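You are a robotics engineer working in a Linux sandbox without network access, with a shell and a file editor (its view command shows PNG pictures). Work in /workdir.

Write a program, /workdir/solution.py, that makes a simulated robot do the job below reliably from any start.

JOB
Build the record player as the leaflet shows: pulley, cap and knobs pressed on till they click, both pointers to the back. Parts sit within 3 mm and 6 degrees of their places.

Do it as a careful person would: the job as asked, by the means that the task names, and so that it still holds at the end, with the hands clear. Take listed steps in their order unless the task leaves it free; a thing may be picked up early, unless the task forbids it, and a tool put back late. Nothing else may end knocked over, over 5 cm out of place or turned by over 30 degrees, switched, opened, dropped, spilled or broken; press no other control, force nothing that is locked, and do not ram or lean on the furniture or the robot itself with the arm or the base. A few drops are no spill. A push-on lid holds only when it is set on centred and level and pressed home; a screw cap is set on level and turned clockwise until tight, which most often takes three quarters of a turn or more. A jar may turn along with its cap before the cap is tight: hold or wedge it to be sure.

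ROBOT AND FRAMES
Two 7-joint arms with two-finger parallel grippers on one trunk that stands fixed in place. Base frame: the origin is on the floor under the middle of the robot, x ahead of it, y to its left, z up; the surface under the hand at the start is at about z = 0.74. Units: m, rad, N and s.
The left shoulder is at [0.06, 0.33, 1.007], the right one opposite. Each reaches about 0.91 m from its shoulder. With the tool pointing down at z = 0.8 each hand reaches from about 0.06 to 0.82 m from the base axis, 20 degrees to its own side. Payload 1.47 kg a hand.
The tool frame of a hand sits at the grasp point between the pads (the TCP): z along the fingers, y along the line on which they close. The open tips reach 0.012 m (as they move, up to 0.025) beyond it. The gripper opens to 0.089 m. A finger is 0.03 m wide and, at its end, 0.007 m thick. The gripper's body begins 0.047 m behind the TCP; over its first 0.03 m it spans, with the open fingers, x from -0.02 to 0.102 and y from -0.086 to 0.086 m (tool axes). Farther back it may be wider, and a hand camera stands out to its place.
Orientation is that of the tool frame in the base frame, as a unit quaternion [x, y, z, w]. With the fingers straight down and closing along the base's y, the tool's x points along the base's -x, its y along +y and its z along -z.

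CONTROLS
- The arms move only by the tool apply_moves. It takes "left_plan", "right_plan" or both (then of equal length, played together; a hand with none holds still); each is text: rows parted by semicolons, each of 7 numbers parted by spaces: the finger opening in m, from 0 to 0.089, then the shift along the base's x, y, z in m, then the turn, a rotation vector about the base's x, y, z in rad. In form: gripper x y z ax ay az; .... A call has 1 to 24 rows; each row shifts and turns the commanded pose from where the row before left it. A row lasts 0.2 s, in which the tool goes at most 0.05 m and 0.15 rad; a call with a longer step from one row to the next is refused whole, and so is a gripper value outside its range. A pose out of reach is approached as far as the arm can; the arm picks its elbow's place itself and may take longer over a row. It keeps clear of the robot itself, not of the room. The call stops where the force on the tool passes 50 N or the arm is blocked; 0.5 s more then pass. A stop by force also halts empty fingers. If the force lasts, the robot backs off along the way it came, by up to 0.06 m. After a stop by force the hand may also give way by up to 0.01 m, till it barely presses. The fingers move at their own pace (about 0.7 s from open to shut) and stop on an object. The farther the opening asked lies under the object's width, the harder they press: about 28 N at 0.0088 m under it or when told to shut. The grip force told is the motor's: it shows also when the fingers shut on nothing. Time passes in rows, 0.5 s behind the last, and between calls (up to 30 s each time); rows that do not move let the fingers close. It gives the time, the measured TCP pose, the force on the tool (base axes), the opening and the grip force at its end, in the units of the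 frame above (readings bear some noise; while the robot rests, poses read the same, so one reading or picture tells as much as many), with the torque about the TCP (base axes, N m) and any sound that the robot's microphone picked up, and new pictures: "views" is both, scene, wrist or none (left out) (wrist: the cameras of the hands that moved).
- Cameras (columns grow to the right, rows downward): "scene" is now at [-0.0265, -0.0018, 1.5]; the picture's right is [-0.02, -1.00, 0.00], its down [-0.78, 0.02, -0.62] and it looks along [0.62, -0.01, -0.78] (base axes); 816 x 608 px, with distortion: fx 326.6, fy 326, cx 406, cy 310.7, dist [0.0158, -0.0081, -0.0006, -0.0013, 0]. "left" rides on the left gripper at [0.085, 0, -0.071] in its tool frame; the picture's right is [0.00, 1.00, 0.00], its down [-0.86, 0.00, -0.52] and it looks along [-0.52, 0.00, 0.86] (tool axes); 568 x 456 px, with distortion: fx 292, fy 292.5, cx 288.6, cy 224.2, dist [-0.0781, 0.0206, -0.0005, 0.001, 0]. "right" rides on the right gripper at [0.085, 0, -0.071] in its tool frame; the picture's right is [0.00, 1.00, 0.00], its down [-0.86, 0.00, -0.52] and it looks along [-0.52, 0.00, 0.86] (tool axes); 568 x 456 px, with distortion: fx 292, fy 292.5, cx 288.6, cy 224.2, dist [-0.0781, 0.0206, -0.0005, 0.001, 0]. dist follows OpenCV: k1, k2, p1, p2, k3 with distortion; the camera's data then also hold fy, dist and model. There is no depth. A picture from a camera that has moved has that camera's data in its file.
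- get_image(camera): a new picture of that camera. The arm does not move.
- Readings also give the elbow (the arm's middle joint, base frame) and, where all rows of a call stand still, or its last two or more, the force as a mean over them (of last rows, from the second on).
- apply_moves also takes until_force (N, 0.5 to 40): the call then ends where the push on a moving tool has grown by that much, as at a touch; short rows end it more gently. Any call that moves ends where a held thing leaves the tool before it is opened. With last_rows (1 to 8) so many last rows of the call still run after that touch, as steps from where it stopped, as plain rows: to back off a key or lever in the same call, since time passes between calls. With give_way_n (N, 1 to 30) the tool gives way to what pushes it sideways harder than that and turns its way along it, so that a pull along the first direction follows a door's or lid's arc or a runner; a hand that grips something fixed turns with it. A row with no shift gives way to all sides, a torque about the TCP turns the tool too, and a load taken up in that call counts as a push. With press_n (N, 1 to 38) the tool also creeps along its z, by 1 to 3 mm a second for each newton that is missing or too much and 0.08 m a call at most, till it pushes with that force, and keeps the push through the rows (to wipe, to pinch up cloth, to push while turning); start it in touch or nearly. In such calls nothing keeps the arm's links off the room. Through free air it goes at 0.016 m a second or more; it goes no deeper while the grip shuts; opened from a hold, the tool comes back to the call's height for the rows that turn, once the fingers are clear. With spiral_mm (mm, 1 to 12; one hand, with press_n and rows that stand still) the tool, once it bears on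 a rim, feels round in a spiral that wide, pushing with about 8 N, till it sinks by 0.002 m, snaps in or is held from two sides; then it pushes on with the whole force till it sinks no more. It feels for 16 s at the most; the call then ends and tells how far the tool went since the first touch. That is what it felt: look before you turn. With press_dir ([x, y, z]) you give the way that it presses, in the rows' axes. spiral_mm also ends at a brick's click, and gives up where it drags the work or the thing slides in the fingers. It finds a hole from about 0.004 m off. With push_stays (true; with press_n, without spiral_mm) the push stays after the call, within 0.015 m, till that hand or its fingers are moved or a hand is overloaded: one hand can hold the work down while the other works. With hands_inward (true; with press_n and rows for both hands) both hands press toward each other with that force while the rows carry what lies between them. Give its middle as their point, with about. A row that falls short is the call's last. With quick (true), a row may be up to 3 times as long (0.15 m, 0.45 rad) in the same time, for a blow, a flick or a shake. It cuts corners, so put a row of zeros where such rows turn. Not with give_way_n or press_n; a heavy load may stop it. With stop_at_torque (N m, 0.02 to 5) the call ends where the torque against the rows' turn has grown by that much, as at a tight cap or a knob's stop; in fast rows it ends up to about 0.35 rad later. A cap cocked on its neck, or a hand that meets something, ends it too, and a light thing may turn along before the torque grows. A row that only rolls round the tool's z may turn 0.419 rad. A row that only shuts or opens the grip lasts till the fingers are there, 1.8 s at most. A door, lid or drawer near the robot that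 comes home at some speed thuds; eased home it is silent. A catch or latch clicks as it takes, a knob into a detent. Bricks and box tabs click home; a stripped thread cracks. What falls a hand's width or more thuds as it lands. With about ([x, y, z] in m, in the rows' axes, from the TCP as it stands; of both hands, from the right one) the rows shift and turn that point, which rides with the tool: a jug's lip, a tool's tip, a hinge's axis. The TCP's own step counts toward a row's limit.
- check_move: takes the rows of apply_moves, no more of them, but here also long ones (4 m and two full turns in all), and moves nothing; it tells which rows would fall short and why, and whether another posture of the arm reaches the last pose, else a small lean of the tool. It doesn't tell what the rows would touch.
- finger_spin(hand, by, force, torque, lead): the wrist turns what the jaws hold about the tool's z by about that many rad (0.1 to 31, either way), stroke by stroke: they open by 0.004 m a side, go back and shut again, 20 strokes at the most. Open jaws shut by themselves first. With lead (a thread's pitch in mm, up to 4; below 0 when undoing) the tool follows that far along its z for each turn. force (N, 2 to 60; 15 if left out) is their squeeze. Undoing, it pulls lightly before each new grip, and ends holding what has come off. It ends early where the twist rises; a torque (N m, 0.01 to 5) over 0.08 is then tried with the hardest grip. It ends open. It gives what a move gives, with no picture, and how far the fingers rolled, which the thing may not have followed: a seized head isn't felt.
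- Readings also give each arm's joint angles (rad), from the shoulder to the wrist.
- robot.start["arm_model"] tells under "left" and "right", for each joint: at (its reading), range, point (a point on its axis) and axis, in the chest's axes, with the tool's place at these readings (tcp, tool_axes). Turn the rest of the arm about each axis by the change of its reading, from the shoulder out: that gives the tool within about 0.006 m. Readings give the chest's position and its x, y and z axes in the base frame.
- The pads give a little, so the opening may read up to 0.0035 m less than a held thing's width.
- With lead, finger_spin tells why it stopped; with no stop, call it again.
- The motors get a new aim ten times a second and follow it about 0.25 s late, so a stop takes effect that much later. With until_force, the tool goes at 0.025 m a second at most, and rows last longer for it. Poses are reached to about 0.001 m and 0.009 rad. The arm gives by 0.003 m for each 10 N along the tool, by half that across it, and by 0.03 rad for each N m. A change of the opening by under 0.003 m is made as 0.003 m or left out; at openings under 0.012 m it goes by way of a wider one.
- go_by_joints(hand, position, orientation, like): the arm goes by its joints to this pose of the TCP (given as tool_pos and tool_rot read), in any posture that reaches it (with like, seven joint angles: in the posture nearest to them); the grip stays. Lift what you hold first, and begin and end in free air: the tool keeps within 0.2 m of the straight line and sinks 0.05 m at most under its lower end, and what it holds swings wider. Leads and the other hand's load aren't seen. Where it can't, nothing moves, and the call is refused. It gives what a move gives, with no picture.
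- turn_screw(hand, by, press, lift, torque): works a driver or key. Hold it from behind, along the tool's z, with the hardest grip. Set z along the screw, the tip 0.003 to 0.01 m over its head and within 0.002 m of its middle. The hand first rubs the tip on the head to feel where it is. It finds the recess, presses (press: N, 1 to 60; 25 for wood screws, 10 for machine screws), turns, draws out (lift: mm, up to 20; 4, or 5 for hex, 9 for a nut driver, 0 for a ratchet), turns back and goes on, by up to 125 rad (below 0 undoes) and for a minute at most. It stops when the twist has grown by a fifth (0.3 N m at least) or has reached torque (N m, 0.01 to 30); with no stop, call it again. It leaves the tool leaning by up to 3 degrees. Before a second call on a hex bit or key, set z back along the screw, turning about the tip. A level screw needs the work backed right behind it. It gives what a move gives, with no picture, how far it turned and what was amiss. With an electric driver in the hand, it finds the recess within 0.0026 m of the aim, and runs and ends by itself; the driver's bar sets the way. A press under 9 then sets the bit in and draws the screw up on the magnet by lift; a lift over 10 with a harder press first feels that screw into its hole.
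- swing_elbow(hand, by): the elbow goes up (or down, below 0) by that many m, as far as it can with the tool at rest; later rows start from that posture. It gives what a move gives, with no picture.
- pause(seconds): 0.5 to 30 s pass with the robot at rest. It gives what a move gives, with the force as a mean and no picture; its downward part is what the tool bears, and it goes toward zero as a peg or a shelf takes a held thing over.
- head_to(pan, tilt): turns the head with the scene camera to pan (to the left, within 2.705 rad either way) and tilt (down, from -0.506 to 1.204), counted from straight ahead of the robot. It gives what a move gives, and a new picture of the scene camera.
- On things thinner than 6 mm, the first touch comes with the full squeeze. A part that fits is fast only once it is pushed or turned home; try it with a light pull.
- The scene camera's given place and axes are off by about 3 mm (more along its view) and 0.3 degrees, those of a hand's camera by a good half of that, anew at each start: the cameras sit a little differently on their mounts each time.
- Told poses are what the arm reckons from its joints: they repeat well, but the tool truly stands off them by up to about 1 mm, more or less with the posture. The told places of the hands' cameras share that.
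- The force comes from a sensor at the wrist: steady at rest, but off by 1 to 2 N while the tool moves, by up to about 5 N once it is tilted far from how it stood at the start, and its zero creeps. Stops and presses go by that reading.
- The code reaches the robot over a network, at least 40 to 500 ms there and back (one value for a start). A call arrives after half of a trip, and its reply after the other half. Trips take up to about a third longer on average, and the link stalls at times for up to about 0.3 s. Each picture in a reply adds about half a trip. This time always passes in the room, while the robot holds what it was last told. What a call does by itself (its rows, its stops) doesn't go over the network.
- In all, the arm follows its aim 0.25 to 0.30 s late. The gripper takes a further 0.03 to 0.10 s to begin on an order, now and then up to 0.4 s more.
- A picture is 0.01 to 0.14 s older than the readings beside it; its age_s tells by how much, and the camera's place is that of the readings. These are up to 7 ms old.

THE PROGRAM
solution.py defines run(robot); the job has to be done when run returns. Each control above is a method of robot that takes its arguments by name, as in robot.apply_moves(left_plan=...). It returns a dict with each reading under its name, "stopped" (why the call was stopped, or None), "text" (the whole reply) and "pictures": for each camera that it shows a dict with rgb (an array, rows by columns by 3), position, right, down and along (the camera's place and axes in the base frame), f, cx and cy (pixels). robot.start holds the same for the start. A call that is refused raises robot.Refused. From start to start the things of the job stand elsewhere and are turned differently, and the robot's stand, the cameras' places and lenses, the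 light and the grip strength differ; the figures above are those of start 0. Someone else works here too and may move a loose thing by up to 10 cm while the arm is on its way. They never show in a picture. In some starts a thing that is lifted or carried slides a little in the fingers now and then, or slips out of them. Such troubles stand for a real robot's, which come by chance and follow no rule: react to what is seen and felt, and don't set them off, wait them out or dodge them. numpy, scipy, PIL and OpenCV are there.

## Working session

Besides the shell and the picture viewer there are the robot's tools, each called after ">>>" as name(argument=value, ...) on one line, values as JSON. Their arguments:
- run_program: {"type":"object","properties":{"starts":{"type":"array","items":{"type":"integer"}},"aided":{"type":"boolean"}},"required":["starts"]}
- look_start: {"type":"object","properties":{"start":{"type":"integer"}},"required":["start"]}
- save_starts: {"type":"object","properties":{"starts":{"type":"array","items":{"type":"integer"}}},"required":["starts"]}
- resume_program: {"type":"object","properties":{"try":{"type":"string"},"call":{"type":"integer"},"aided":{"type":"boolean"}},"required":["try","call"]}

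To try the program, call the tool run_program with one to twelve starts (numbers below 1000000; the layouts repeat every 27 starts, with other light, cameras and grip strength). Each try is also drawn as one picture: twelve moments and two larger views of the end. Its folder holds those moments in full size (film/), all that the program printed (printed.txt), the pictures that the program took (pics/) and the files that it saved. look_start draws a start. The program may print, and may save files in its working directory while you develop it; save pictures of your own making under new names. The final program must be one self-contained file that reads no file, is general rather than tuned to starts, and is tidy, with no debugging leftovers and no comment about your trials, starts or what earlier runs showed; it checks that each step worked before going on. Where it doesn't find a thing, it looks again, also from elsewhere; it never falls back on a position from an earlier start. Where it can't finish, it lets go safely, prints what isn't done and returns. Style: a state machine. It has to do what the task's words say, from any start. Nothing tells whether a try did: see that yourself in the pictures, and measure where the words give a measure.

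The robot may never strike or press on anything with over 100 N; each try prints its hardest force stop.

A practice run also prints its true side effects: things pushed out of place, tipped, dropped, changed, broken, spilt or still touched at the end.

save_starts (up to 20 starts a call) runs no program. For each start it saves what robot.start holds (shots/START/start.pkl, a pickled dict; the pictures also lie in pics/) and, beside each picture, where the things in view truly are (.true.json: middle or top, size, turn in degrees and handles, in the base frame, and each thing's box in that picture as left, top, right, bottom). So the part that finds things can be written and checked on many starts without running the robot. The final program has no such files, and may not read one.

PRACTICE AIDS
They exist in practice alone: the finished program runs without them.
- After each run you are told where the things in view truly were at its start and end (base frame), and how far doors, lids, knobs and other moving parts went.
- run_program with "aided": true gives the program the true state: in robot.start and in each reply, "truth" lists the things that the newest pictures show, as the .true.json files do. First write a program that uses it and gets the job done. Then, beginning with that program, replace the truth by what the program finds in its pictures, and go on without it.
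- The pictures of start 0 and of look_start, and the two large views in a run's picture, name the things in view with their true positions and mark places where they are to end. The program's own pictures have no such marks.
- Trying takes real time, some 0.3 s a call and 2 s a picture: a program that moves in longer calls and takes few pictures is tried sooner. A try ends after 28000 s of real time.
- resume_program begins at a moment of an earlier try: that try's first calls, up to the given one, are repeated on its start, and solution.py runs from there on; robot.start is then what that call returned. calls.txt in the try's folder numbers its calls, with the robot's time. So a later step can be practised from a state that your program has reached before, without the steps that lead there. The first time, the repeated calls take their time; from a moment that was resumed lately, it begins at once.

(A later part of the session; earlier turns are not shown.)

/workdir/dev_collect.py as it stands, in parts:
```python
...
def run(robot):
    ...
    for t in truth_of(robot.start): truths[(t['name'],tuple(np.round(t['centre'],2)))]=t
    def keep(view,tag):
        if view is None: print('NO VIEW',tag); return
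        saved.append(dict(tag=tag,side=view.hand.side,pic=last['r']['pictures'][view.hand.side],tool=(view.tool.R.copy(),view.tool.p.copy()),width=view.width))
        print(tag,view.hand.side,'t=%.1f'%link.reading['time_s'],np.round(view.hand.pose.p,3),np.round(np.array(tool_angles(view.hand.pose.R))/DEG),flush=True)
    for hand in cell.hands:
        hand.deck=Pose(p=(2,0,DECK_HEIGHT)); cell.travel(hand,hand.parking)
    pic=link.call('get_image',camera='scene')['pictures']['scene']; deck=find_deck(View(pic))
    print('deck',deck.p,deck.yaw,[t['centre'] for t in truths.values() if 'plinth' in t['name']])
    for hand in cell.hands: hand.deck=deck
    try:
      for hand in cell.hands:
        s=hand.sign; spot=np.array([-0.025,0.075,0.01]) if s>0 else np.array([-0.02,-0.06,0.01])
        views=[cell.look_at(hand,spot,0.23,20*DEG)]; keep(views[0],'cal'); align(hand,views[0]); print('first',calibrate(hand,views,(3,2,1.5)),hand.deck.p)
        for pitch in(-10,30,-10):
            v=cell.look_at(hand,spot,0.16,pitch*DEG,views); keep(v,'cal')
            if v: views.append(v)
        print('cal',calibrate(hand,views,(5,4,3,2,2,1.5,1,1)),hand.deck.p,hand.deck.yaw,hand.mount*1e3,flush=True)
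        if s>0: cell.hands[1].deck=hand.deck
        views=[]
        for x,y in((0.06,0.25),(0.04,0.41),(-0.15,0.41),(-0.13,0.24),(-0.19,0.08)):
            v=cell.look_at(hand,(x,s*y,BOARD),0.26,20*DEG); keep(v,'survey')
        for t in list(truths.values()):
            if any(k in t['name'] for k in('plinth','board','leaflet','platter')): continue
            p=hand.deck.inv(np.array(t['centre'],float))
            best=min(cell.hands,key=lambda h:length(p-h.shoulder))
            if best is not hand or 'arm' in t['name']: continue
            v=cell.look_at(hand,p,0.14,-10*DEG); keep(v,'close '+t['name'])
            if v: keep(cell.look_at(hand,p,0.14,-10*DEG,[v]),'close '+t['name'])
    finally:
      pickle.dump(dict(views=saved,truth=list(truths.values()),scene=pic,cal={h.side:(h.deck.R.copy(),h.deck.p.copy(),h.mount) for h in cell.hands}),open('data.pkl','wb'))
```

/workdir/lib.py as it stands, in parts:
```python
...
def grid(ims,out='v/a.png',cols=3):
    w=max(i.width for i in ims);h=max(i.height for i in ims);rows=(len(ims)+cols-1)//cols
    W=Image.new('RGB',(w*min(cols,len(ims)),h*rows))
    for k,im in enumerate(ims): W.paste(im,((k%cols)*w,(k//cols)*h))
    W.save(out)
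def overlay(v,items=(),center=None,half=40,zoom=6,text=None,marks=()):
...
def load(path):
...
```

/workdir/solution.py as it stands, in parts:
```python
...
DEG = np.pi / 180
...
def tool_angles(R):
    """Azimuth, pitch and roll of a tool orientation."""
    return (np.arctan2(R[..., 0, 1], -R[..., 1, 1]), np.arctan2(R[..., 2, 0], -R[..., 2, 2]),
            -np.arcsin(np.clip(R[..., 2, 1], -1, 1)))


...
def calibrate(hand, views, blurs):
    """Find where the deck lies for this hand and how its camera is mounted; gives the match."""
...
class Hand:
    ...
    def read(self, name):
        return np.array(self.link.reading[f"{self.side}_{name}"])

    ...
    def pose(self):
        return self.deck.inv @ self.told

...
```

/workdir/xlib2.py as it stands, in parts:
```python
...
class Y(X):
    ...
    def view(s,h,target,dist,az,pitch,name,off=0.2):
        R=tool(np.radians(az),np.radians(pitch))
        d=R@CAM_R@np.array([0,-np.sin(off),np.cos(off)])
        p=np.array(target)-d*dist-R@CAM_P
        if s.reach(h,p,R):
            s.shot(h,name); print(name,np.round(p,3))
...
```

View /workdir/v/a.png

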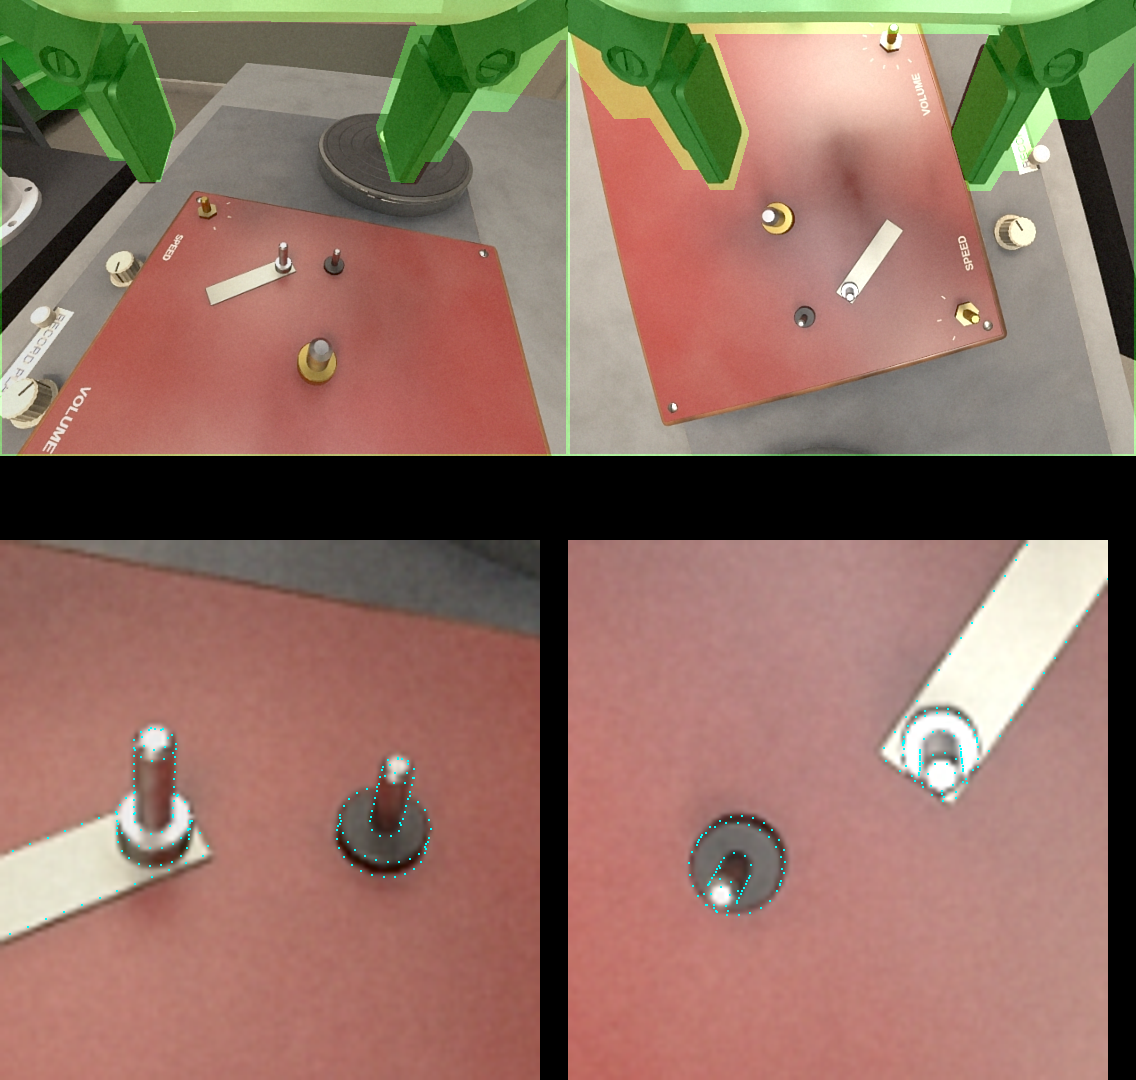

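```bash
cd /workdir && cat > t4.py <<'EOF'
from lib import *
d=load('runs/016_start11/data.pkl')
grid([overlay(v,zoom=0.9,text=v.hand.side) for v in d['V'] if v.tag=='survey'],'v/a.png',4)
print(d['truth'][0])
EOF
python3 t4.py
```

```text
{'name': 'idler wheel', 'centre': [0.679, -0.325, 0.744], 'size': [0.042, 0.042, 0.009], 'yaw': 5.0, 'tilt': 0, 'foot_top_z': [0.74, 0.749]}
```

View /workdir/v/a.png

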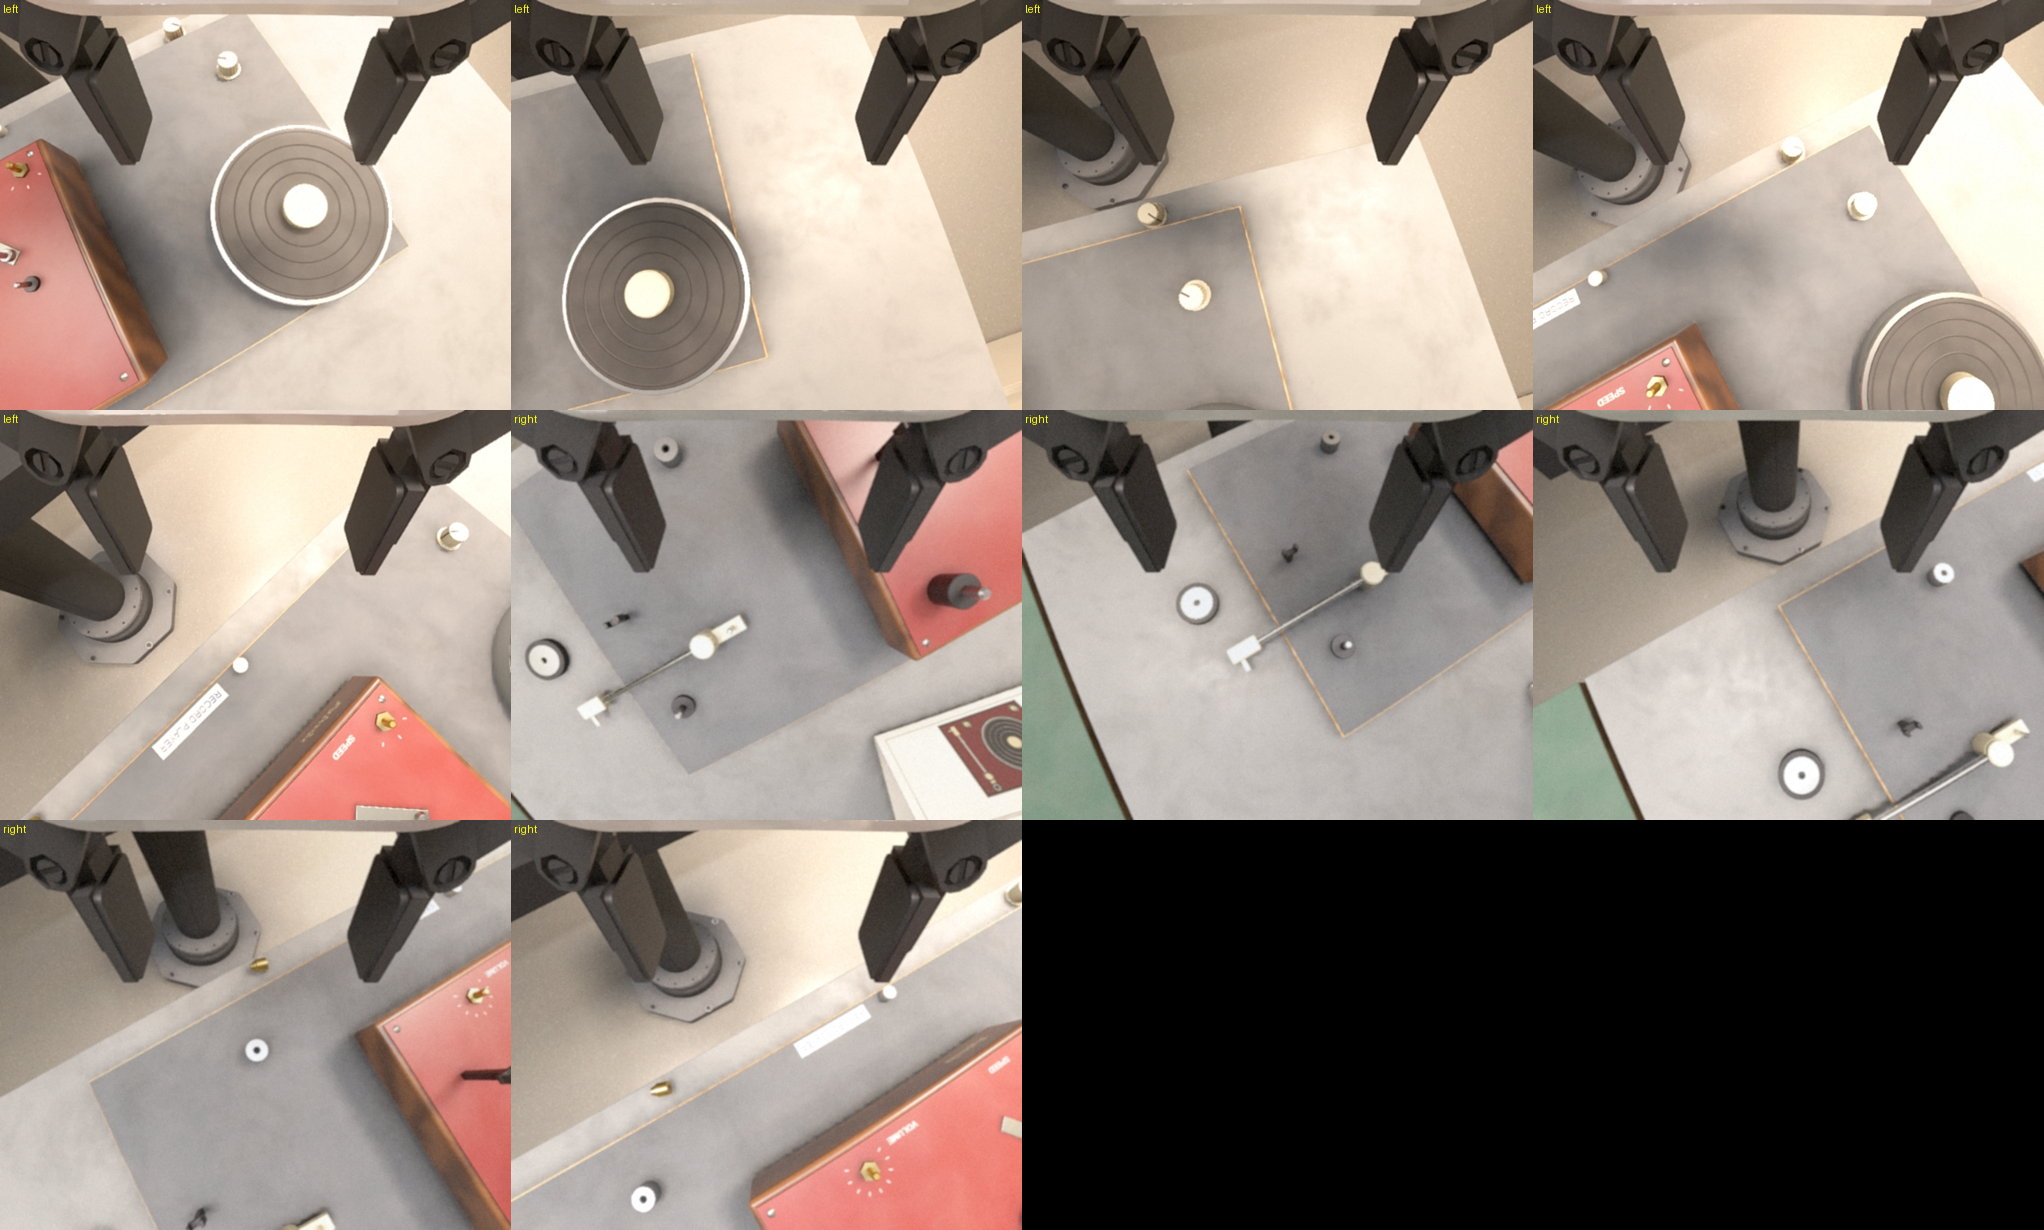

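```bash
cd /workdir && python3 - <<'EOF'
s=open('dev_collect.py').read()
s=s.replace("        print(tag,view.hand.side,'t=%.1f'%link.reading['time_s'],np.round(view.hand.pose.p,3),np.round(np.array(tool_angles(view.hand.pose.R))/DEG),flush=True)\n","")
s=s.replace("    print('deck',deck.p,deck.yaw,[t['centre'] for t in truths.values() if 'plinth' in t['name']])\n","")
s=s.replace("print('first',calibrate(hand,views,(3,2,1.5)),hand.deck.p)","calibrate(hand,views,(3,2,1.5))")
s=s.replace("print('cal',calibrate(hand,views,(5,4,3,2,2,1.5,1,1)),hand.deck.p,hand.deck.yaw,hand.mount*1e3,flush=True)","print('%.2f'%calibrate(hand,views,(5,4,3,2,2,1.5,1,1)),end=' ')")
s=s.replace("if any(k in t['name'] for k in('plinth','board','leaflet','platter')): continue","if t['name'] not in('idler wheel','platter','pickup arm','counterweight','motor pulley','idler cap','pointer knob'): continue")
s=s.replace("if best is not hand or 'arm' in t['name']: continue","if best is not hand: continue\n            dist=0.2 if t['name'] in('platter','pickup arm') else 0.14")
s=s.replace("p,0.14,-10","p,dist,-10")
open('dev_collect.py','w').write(s)
EOF
cat src/*.py dev_collect.py > solution.py
```

```text
(no output)
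```

>>> run_program(starts=[108,109,110,111,112,113,114,115,116,117,118,120], aided=true)

```text
start 108: the program ran to its end; ended at 135 s after 109 calls; force stops 0; side effects: none; picture: runs/017_start108/film.png
truly, at the start (base frame, m): idler wheel middle [0.417, -0.118, 0.752], turned -177.0 degrees; platter middle [0.674, 0.316, 0.77], turned 45.0 degrees; pickup arm middle [0.583, -0.359, 0.757], turned -49.0 degrees; counterweight middle [0.707, -0.384, 0.747], turned 171.0 degrees; motor pulley middle [0.442, 0.131, 0.757], turned 86.0 degrees; idler cap middle [0.471, 0.07, 0.756], turned 110.0 degrees; pointer knob middle [0.436, -0.024, 0.76], turned -15.0 degrees; pointer knob middle [0.472, 0.24, 0.76], turned -86.0 degrees; record player plinth middle [0.627, 0.025, 0.804], turned -90.0 degrees; grey job board middle [0.597, 0.025, 0.759], turned -90.0 degrees
truly, at the end (base frame, m): idler wheel middle [0.417, -0.118, 0.752], turned -177.0 degrees; platter middle [0.674, 0.316, 0.77], turned 45.0 degrees; pickup arm middle [0.583, -0.359, 0.757], turned -49.0 degrees; counterweight middle [0.707, -0.384, 0.747], turned 171.0 degrees; motor pulley middle [0.442, 0.131, 0.757], turned 86.0 degrees; idler cap middle [0.471, 0.07, 0.756], turned 110.0 degrees; pointer knob middle [0.436, -0.024, 0.76], turned -15.0 degrees; pointer knob middle [0.472, 0.24, 0.76], turned -86.0 degrees; grey job board middle [0.597, 0.025, 0.759], turned -90.0 degrees; record player plinth middle [0.627, 0.025, 0.804], turned -90.0 degrees
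0.69 0.66

start 109: the program ran to its end; ended at 165 s after 111 calls; force stops 0; side effects: none; picture: runs/017_start109/film.png
truly, at the start (base frame, m): idler wheel middle [0.716, -0.057, 0.755], turned 149.0 degrees; platter middle [0.685, 0.451, 0.77], turned -67.0 degrees; pickup arm middle [0.452, -0.078, 0.761], turned -159.0 degrees; counterweight middle [0.542, -0.144, 0.758], turned -31.0 degrees; motor pulley middle [0.751, -0.313, 0.746], turned 32.0 degrees; idler cap middle [0.703, -0.154, 0.756], turned 162.0 degrees; pointer knob middle [0.547, 0.462, 0.76], turned 166.0 degrees; pointer knob middle [0.414, 0.286, 0.753], turned 103.0 degrees; record player plinth middle [0.627, 0.125, 0.804], turned -90.0 degrees; grey job board middle [0.597, 0.125, 0.759], turned -90.0 degrees
truly, at the end (base frame, m): idler wheel middle [0.716, -0.057, 0.755], turned 149.0 degrees; platter middle [0.685, 0.451, 0.77], turned -67.0 degrees; pickup arm middle [0.452, -0.078, 0.761], turned -159.0 degrees; counterweight middle [0.542, -0.144, 0.758], turned -31.0 degrees; motor pulley middle [0.751, -0.313, 0.746], turned 32.0 degrees; idler cap middle [0.703, -0.154, 0.756], turned 162.0 degrees; pointer knob middle [0.547, 0.462, 0.76], turned 166.0 degrees; pointer knob middle [0.414, 0.286, 0.753], turned 103.0 degrees; record player plinth middle [0.627, 0.125, 0.804], turned -90.0 degrees; grey job board middle [0.597, 0.125, 0.759], turned -90.0 degrees; record player leaflet middle [0.979, 0.143, 0.873], turned -103.0 degrees
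0.75 0.65

start 110: the program ran to its end; ended at 152 s after 115 calls; force stops 0; side effects: none; picture: runs/017_start110/film.png
truly, at the start (base frame, m): idler wheel middle [0.772, -0.148, 0.755], turned 116.0 degrees; platter middle [0.77, 0.317, 0.77], turned 93.0 degrees; pickup arm middle [0.678, -0.307, 0.754], turned -171.0 degrees; counterweight middle [0.747, -0.298, 0.758], turned 83.0 degrees; motor pulley middle [0.456, -0.072, 0.746], turned 40.0 degrees; idler cap middle [0.66, -0.174, 0.756], turned 179.0 degrees; pointer knob middle [0.496, 0.083, 0.76], turned 134.0 degrees; pointer knob middle [0.458, 0.176, 0.751], turned -96.0 degrees; record player plinth middle [0.677, 0.075, 0.804], turned -90.0 degrees; grey job board middle [0.647, 0.075, 0.759], turned -90.0 degrees
truly, at the end (base frame, m): idler wheel middle [0.772, -0.148, 0.755], turned 116.0 degrees; platter middle [0.77, 0.317, 0.77], turned 93.0 degrees; pickup arm middle [0.678, -0.307, 0.754], turned -171.0 degrees; counterweight middle [0.747, -0.298, 0.758], turned 83.0 degrees; motor pulley middle [0.456, -0.072, 0.746], turned 40.0 degrees; idler cap middle [0.66, -0.174, 0.756], turned 179.0 degrees; pointer knob middle [0.496, 0.083, 0.76], turned 134.0 degrees; pointer knob middle [0.458, 0.176, 0.751], turned -96.0 degrees; record player plinth middle [0.677, 0.075, 0.804], turned -90.0 degrees; grey job board middle [0.647, 0.075, 0.759], turned -90.0 degrees; record player leaflet middle [1.012, 0.112, 0.873], turned -85.0 degrees
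0.72 0.63

start 111: the program ran to its end; ended at 128 s after 113 calls; force stops 0; side effects: none; picture: runs/017_start111/film.png
truly, at the start (base frame, m): idler wheel middle [0.528, -0.1, 0.755], turned -5.0 degrees; platter middle [0.699, 0.383, 0.77], turned -81.0 degrees; pickup arm middle [0.594, -0.301, 0.761], turned -179.0 degrees; counterweight middle [0.721, -0.4, 0.747], turned 65.0 degrees; motor pulley middle [0.493, -0.154, 0.757], turned -61.0 degrees; idler cap middle [0.67, -0.431, 0.745], turned 133.0 degrees; pointer knob middle [0.689, 0.222, 0.76], turned 60.0 degrees; pointer knob middle [0.542, 0.217, 0.76], turned 25.0 degrees; record player plinth middle [0.677, 0.025, 0.804], turned -90.0 degrees; grey job board middle [0.647, 0.025, 0.759], turned -90.0 degrees
truly, at the end (base frame, m): idler wheel middle [0.528, -0.1, 0.755], turned -5.0 degrees; platter middle [0.699, 0.383, 0.77], turned -81.0 degrees; pickup arm middle [0.594, -0.301, 0.761], turned -179.0 degrees; counterweight middle [0.721, -0.4, 0.747], turned 65.0 degrees; motor pulley middle [0.493, -0.154, 0.757], turned -61.0 degrees; idler cap middle [0.67, -0.431, 0.745], turned 133.0 degrees; pointer knob middle [0.689, 0.222, 0.76], turned 60.0 degrees; pointer knob middle [0.542, 0.217, 0.76], turned 25.0 degrees
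0.69 0.54

start 112: the program ran to its end; ended at 169 s after 108 calls; force stops 0; side effects: none; picture: runs/017_start112/film.png
truly, at the start (base frame, m): idler wheel middle [0.435, -0.225, 0.755], turned -110.0 degrees; platter middle [0.581, 0.314, 0.77], turned -151.0 degrees; pickup arm middle [0.703, -0.357, 0.761], turned -80.0 degrees; counterweight middle [0.679, -0.296, 0.758], turned -130.0 degrees; motor pulley middle [0.511, -0.472, 0.746], turned 20.0 degrees; idler cap middle [0.686, -0.331, 0.756], turned -7.0 degrees; pointer knob middle [0.437, 0.217, 0.76], turned 166.0 degrees; pointer knob middle [0.479, 0.018, 0.76], turned 128.0 degrees; record player plinth middle [0.627, -0.025, 0.804], turned -90.0 degrees; grey job board middle [0.597, -0.025, 0.759], turned -90.0 degrees
truly, at the end (base frame, m): idler wheel middle [0.435, -0.225, 0.755], turned -110.0 degrees; platter middle [0.581, 0.314, 0.77], turned -151.0 degrees; pickup arm middle [0.703, -0.357, 0.761], turned -80.0 degrees; counterweight middle [0.679, -0.296, 0.758], turned -130.0 degrees; motor pulley middle [0.511, -0.472, 0.746], turned 20.0 degrees; idler cap middle [0.686, -0.331, 0.756], turned -7.0 degrees; pointer knob middle [0.437, 0.217, 0.76], turned 166.0 degrees; pointer knob middle [0.462, 0.093, 0.76], turned 126.0 degrees; record player plinth middle [0.627, -0.025, 0.804], turned -90.0 degrees; grey job board middle [0.597, -0.025, 0.759], turned -90.0 degrees; record player leaflet middle [0.97, -0.029, 0.873], turned -87.0 degrees
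0.61 0.62

start 113: the program ran to its end; ended at 141 s after 112 calls; force stops 0; side effects: none; picture: runs/017_start113/film.png
truly, at the start (base frame, m): idler wheel middle [0.689, -0.288, 0.755], turned -63.0 degrees; platter middle [0.66, 0.313, 0.77], turned -152.0 degrees; pickup arm middle [0.76, -0.285, 0.764], turned -86.0 degrees; counterweight middle [0.766, -0.192, 0.758], turned -123.0 degrees; motor pulley middle [0.522, 0.092, 0.757], turned -21.0 degrees; idler cap middle [0.499, -0.246, 0.756], turned -66.0 degrees; pointer knob middle [0.482, 0.241, 0.76], turned 137.0 degrees; pointer knob middle [0.455, 0.006, 0.749], turned -107.0 degrees; record player plinth middle [0.677, -0.025, 0.804], turned -90.0 degrees; grey job board middle [0.647, -0.025, 0.759], turned -90.0 degrees
truly, at the end (base frame, m): platter middle [0.66, 0.313, 0.77], turned -152.0 degrees; pickup arm middle [0.76, -0.285, 0.764], turned -86.0 degrees; counterweight middle [0.766, -0.192, 0.758], turned -123.0 degrees; motor pulley middle [0.522, 0.092, 0.757], turned -21.0 degrees; idler cap middle [0.499, -0.246, 0.756], turned -66.0 degrees; pointer knob middle [0.482, 0.241, 0.76], turned 137.0 degrees; pointer knob middle [0.455, 0.006, 0.749], turned -107.0 degrees; grey job board middle [0.647, -0.025, 0.759], turned -90.0 degrees; record player plinth middle [0.677, -0.025, 0.804], turned -90.0 degrees
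0.62 0.67

start 114: the program ran to its end; ended at 153 s after 110 calls; force stops 0; side effects: none; picture: runs/017_start114/film.png
truly, at the start (base frame, m): idler wheel middle [0.485, -0.023, 0.755], turned -126.0 degrees; platter middle [0.717, 0.451, 0.77], turned 66.0 degrees; pickup arm middle [0.516, 0.045, 0.761], turned -173.0 degrees; counterweight middle [0.634, -0.182, 0.758], turned -11.0 degrees; motor pulley middle [0.565, -0.197, 0.757], turned -139.0 degrees; idler cap middle [0.525, 0.215, 0.756], turned 80.0 degrees; pointer knob middle [0.458, 0.256, 0.749], turned 164.0 degrees; pointer knob middle [0.499, 0.425, 0.76], turned -38.0 degrees; record player plinth middle [0.677, 0.125, 0.804], turned -90.0 degrees; grey job board middle [0.647, 0.125, 0.759], turned -90.0 degrees
truly, at the end (base frame, m): idler wheel middle [0.485, -0.023, 0.755], turned -126.0 degrees; platter middle [0.717, 0.451, 0.77], turned 66.0 degrees; pickup arm middle [0.516, 0.045, 0.761], turned -173.0 degrees; counterweight middle [0.634, -0.182, 0.758], turned -11.0 degrees; motor pulley middle [0.565, -0.197, 0.757], turned -139.0 degrees; idler cap middle [0.525, 0.215, 0.756], turned 80.0 degrees; pointer knob middle [0.458, 0.256, 0.749], turned 164.0 degrees; pointer knob middle [0.551, 0.341, 0.76], turned -39.0 degrees; grey job board middle [0.647, 0.125, 0.759], turned -90.0 degrees; record player plinth middle [0.677, 0.125, 0.804], turned -90.0 degrees
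0.69 0.64

start 115: the program ran to its end; ended at 138 s after 108 calls; force stops 0; side effects: none; picture: runs/017_start115/film.png
truly, at the start (base frame, m): idler wheel middle [0.455, -0.198, 0.755], turned 8.0 degrees; platter middle [0.461, 0.476, 0.77], turned 124.0 degrees; pickup arm middle [0.338, -0.204, 0.761], turned -139.0 degrees; counterweight middle [0.518, -0.141, 0.758], turned -88.0 degrees; motor pulley middle [0.293, 0.124, 0.757], turned 117.0 degrees; idler cap middle [0.519, -0.075, 0.756], turned 122.0 degrees; pointer knob middle [0.24, 0.061, 0.76], turned 31.0 degrees; pointer knob middle [0.235, 0.204, 0.76], turned 35.0 degrees; record player plinth middle [0.427, 0.125, 0.804], turned -90.0 degrees; grey job board middle [0.397, 0.125, 0.759], turned -90.0 degrees; record player leaflet middle [0.752, 0.106, 0.873], turned -86.0 degrees
truly, at the end (base frame, m): idler wheel middle [0.455, -0.198, 0.755], turned 8.0 degrees; platter middle [0.461, 0.476, 0.77], turned 124.0 degrees; pickup arm middle [0.338, -0.204, 0.761], turned -139.0 degrees; counterweight middle [0.518, -0.141, 0.758], turned -88.0 degrees; motor pulley middle [0.293, 0.124, 0.757], turned 117.0 degrees; idler cap middle [0.519, -0.075, 0.756], turned 122.0 degrees; pointer knob middle [0.24, 0.061, 0.76], turned 31.0 degrees; pointer knob middle [0.235, 0.204, 0.76], turned 35.0 degrees; record player plinth middle [0.427, 0.125, 0.804], turned -90.0 degrees; grey job board middle [0.397, 0.125, 0.759], turned -90.0 degrees; record player leaflet middle [0.752, 0.106, 0.873], turned -86.0 degrees
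0.74 0.69

start 116: the program ran to its end; ended at 133 s after 110 calls; force stops 0; side effects: none; picture: runs/017_start116/film.png
truly, at the start (base frame, m): idler wheel middle [0.432, -0.043, 0.755], turned -20.0 degrees; platter middle [0.612, 0.488, 0.77], turned 146.0 degrees; pickup arm middle [0.66, -0.234, 0.754], turned 127.0 degrees; counterweight middle [0.615, -0.06, 0.758], turned 18.0 degrees; motor pulley middle [0.539, -0.073, 0.757], turned 21.0 degrees; idler cap middle [0.751, -0.01, 0.756], turned 8.0 degrees; pointer knob middle [0.443, 0.462, 0.76], turned 138.0 degrees; pointer knob middle [0.455, 0.252, 0.76], turned -159.0 degrees; record player plinth middle [0.627, 0.175, 0.804], turned -90.0 degrees; grey job board middle [0.597, 0.175, 0.759], turned -90.0 degrees
truly, at the end (base frame, m): idler wheel middle [0.432, -0.043, 0.755], turned -20.0 degrees; platter middle [0.612, 0.488, 0.77], turned 146.0 degrees; pickup arm middle [0.66, -0.234, 0.754], turned 127.0 degrees; counterweight middle [0.615, -0.06, 0.758], turned 18.0 degrees; motor pulley middle [0.539, -0.073, 0.757], turned 21.0 degrees; idler cap middle [0.751, -0.01, 0.756], turned 8.0 degrees; pointer knob middle [0.443, 0.462, 0.76], turned 138.0 degrees; pointer knob middle [0.455, 0.252, 0.76], turned -159.0 degrees; record player plinth middle [0.627, 0.175, 0.804], turned -90.0 degrees; grey job board middle [0.597, 0.175, 0.759], turned -90.0 degrees; record player leaflet middle [0.945, 0.171, 0.873], turned -83.0 degrees
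0.69 0.66

start 117: the program ran to its end; ended at 131 s after 110 calls; force stops 0; side effects: none; picture: runs/017_start117/film.png
truly, at the start (base frame, m): idler wheel middle [0.805, -0.417, 0.744], turned -163.0 degrees; platter middle [0.739, 0.336, 0.77], turned -9.0 degrees; pickup arm middle [0.563, -0.299, 0.761], turned 122.0 degrees; counterweight middle [0.52, -0.206, 0.758], turned -74.0 degrees; motor pulley middle [0.486, -0.147, 0.757], turned -124.0 degrees; idler cap middle [0.512, -0.246, 0.756], turned -4.0 degrees; pointer knob middle [0.467, 0.269, 0.751], turned 90.0 degrees; pointer knob middle [0.503, -0.016, 0.76], turned -152.0 degrees; record player plinth middle [0.677, 0.025, 0.804], turned -90.0 degrees; grey job board middle [0.647, 0.025, 0.759], turned -90.0 degrees
truly, at the end (base frame, m): platter middle [0.739, 0.336, 0.77], turned -9.0 degrees; pickup arm middle [0.563, -0.299, 0.761], turned 122.0 degrees; counterweight middle [0.52, -0.206, 0.758], turned -74.0 degrees; motor pulley middle [0.486, -0.147, 0.757], turned -124.0 degrees; idler cap middle [0.512, -0.246, 0.756], turned -4.0 degrees; pointer knob middle [0.467, 0.269, 0.751], turned 90.0 degrees; pointer knob middle [0.503, -0.016, 0.76], turned -152.0 degrees; grey job board middle [0.647, 0.025, 0.759], turned -90.0 degrees; record player plinth middle [0.677, 0.025, 0.804], turned -90.0 degrees
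0.71 0.71

start 118: the program ran to its end; ended at 126 s after 108 calls; force stops 0; side effects: none; picture: runs/017_start118/film.png
truly, at the start (base frame, m): idler wheel middle [0.423, 0.099, 0.754], turned 32.0 degrees; platter middle [0.719, 0.468, 0.77], turned 92.0 degrees; pickup arm middle [0.626, -0.292, 0.75], turned 82.0 degrees; counterweight middle [0.443, -0.096, 0.758], turned -21.0 degrees; motor pulley middle [0.488, -0.021, 0.757], turned -110.0 degrees; idler cap middle [0.69, -0.095, 0.756], turned -45.0 degrees; pointer knob middle [0.455, 0.49, 0.76], turned 81.0 degrees; pointer knob middle [0.485, 0.081, 0.76], turned 113.0 degrees; record player plinth middle [0.627, 0.125, 0.804], turned -90.0 degrees; grey job board middle [0.597, 0.125, 0.759], turned -90.0 degrees
truly, at the end (base frame, m): idler wheel middle [0.423, 0.099, 0.754], turned 32.0 degrees; platter middle [0.719, 0.468, 0.77], turned 92.0 degrees; pickup arm middle [0.626, -0.292, 0.75], turned 82.0 degrees; counterweight middle [0.443, -0.096, 0.758], turned -21.0 degrees; motor pulley middle [0.488, -0.021, 0.757], turned -110.0 degrees; idler cap middle [0.69, -0.095, 0.756], turned -45.0 degrees; pointer knob middle [0.455, 0.49, 0.76], turned 81.0 degrees; pointer knob middle [0.485, 0.081, 0.76], turned 113.0 degrees; record player plinth middle [0.627, 0.125, 0.804], turned -90.0 degrees; grey job board middle [0.597, 0.125, 0.759], turned -90.0 degrees; record player leaflet middle [0.98, 0.109, 0.873], turned -78.0 degrees
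0.59 0.62

start 120: the program ran to its end; ended at 131 s after 109 calls; force stops 0; side effects: none; picture: runs/017_start120/film.png
truly, at the start (base frame, m): idler wheel middle [0.514, -0.081, 0.755], turned -96.0 degrees; platter middle [0.555, 0.491, 0.77], turned -149.0 degrees; pickup arm middle [0.412, -0.199, 0.761], turned -178.0 degrees; counterweight middle [0.368, -0.14, 0.758], turned 3.0 degrees; motor pulley middle [0.392, -0.013, 0.757], turned -118.0 degrees; idler cap middle [0.322, 0.118, 0.747], turned -94.0 degrees; pointer knob middle [0.549, 0.303, 0.76], turned -40.0 degrees; pointer knob middle [0.485, 0.333, 0.76], turned -27.0 degrees; record player plinth middle [0.527, 0.125, 0.804], turned -90.0 degrees; grey job board middle [0.497, 0.125, 0.759], turned -90.0 degrees
truly, at the end (base frame, m): idler wheel middle [0.514, -0.081, 0.755], turned -96.0 degrees; platter middle [0.555, 0.491, 0.77], turned -149.0 degrees; pickup arm middle [0.412, -0.199, 0.761], turned -178.0 degrees; counterweight middle [0.368, -0.14, 0.758], turned 3.0 degrees; motor pulley middle [0.392, -0.013, 0.757], turned -118.0 degrees; idler cap middle [0.322, 0.118, 0.747], turned -94.0 degrees; pointer knob middle [0.549, 0.303, 0.76], turned -40.0 degrees; pointer knob middle [0.485, 0.333, 0.76], turned -27.0 degrees; grey job board middle [0.497, 0.125, 0.759], turned -90.0 degrees; record player plinth middle [0.527, 0.125, 0.804], turned -90.0 degrees
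0.73 0.70
```

```bash
free -m
```

```text
               total        used        free      shared  buff/cache   available
Mem:            3984         357        3190          13         664        3627
Swap:              0           0           0
```

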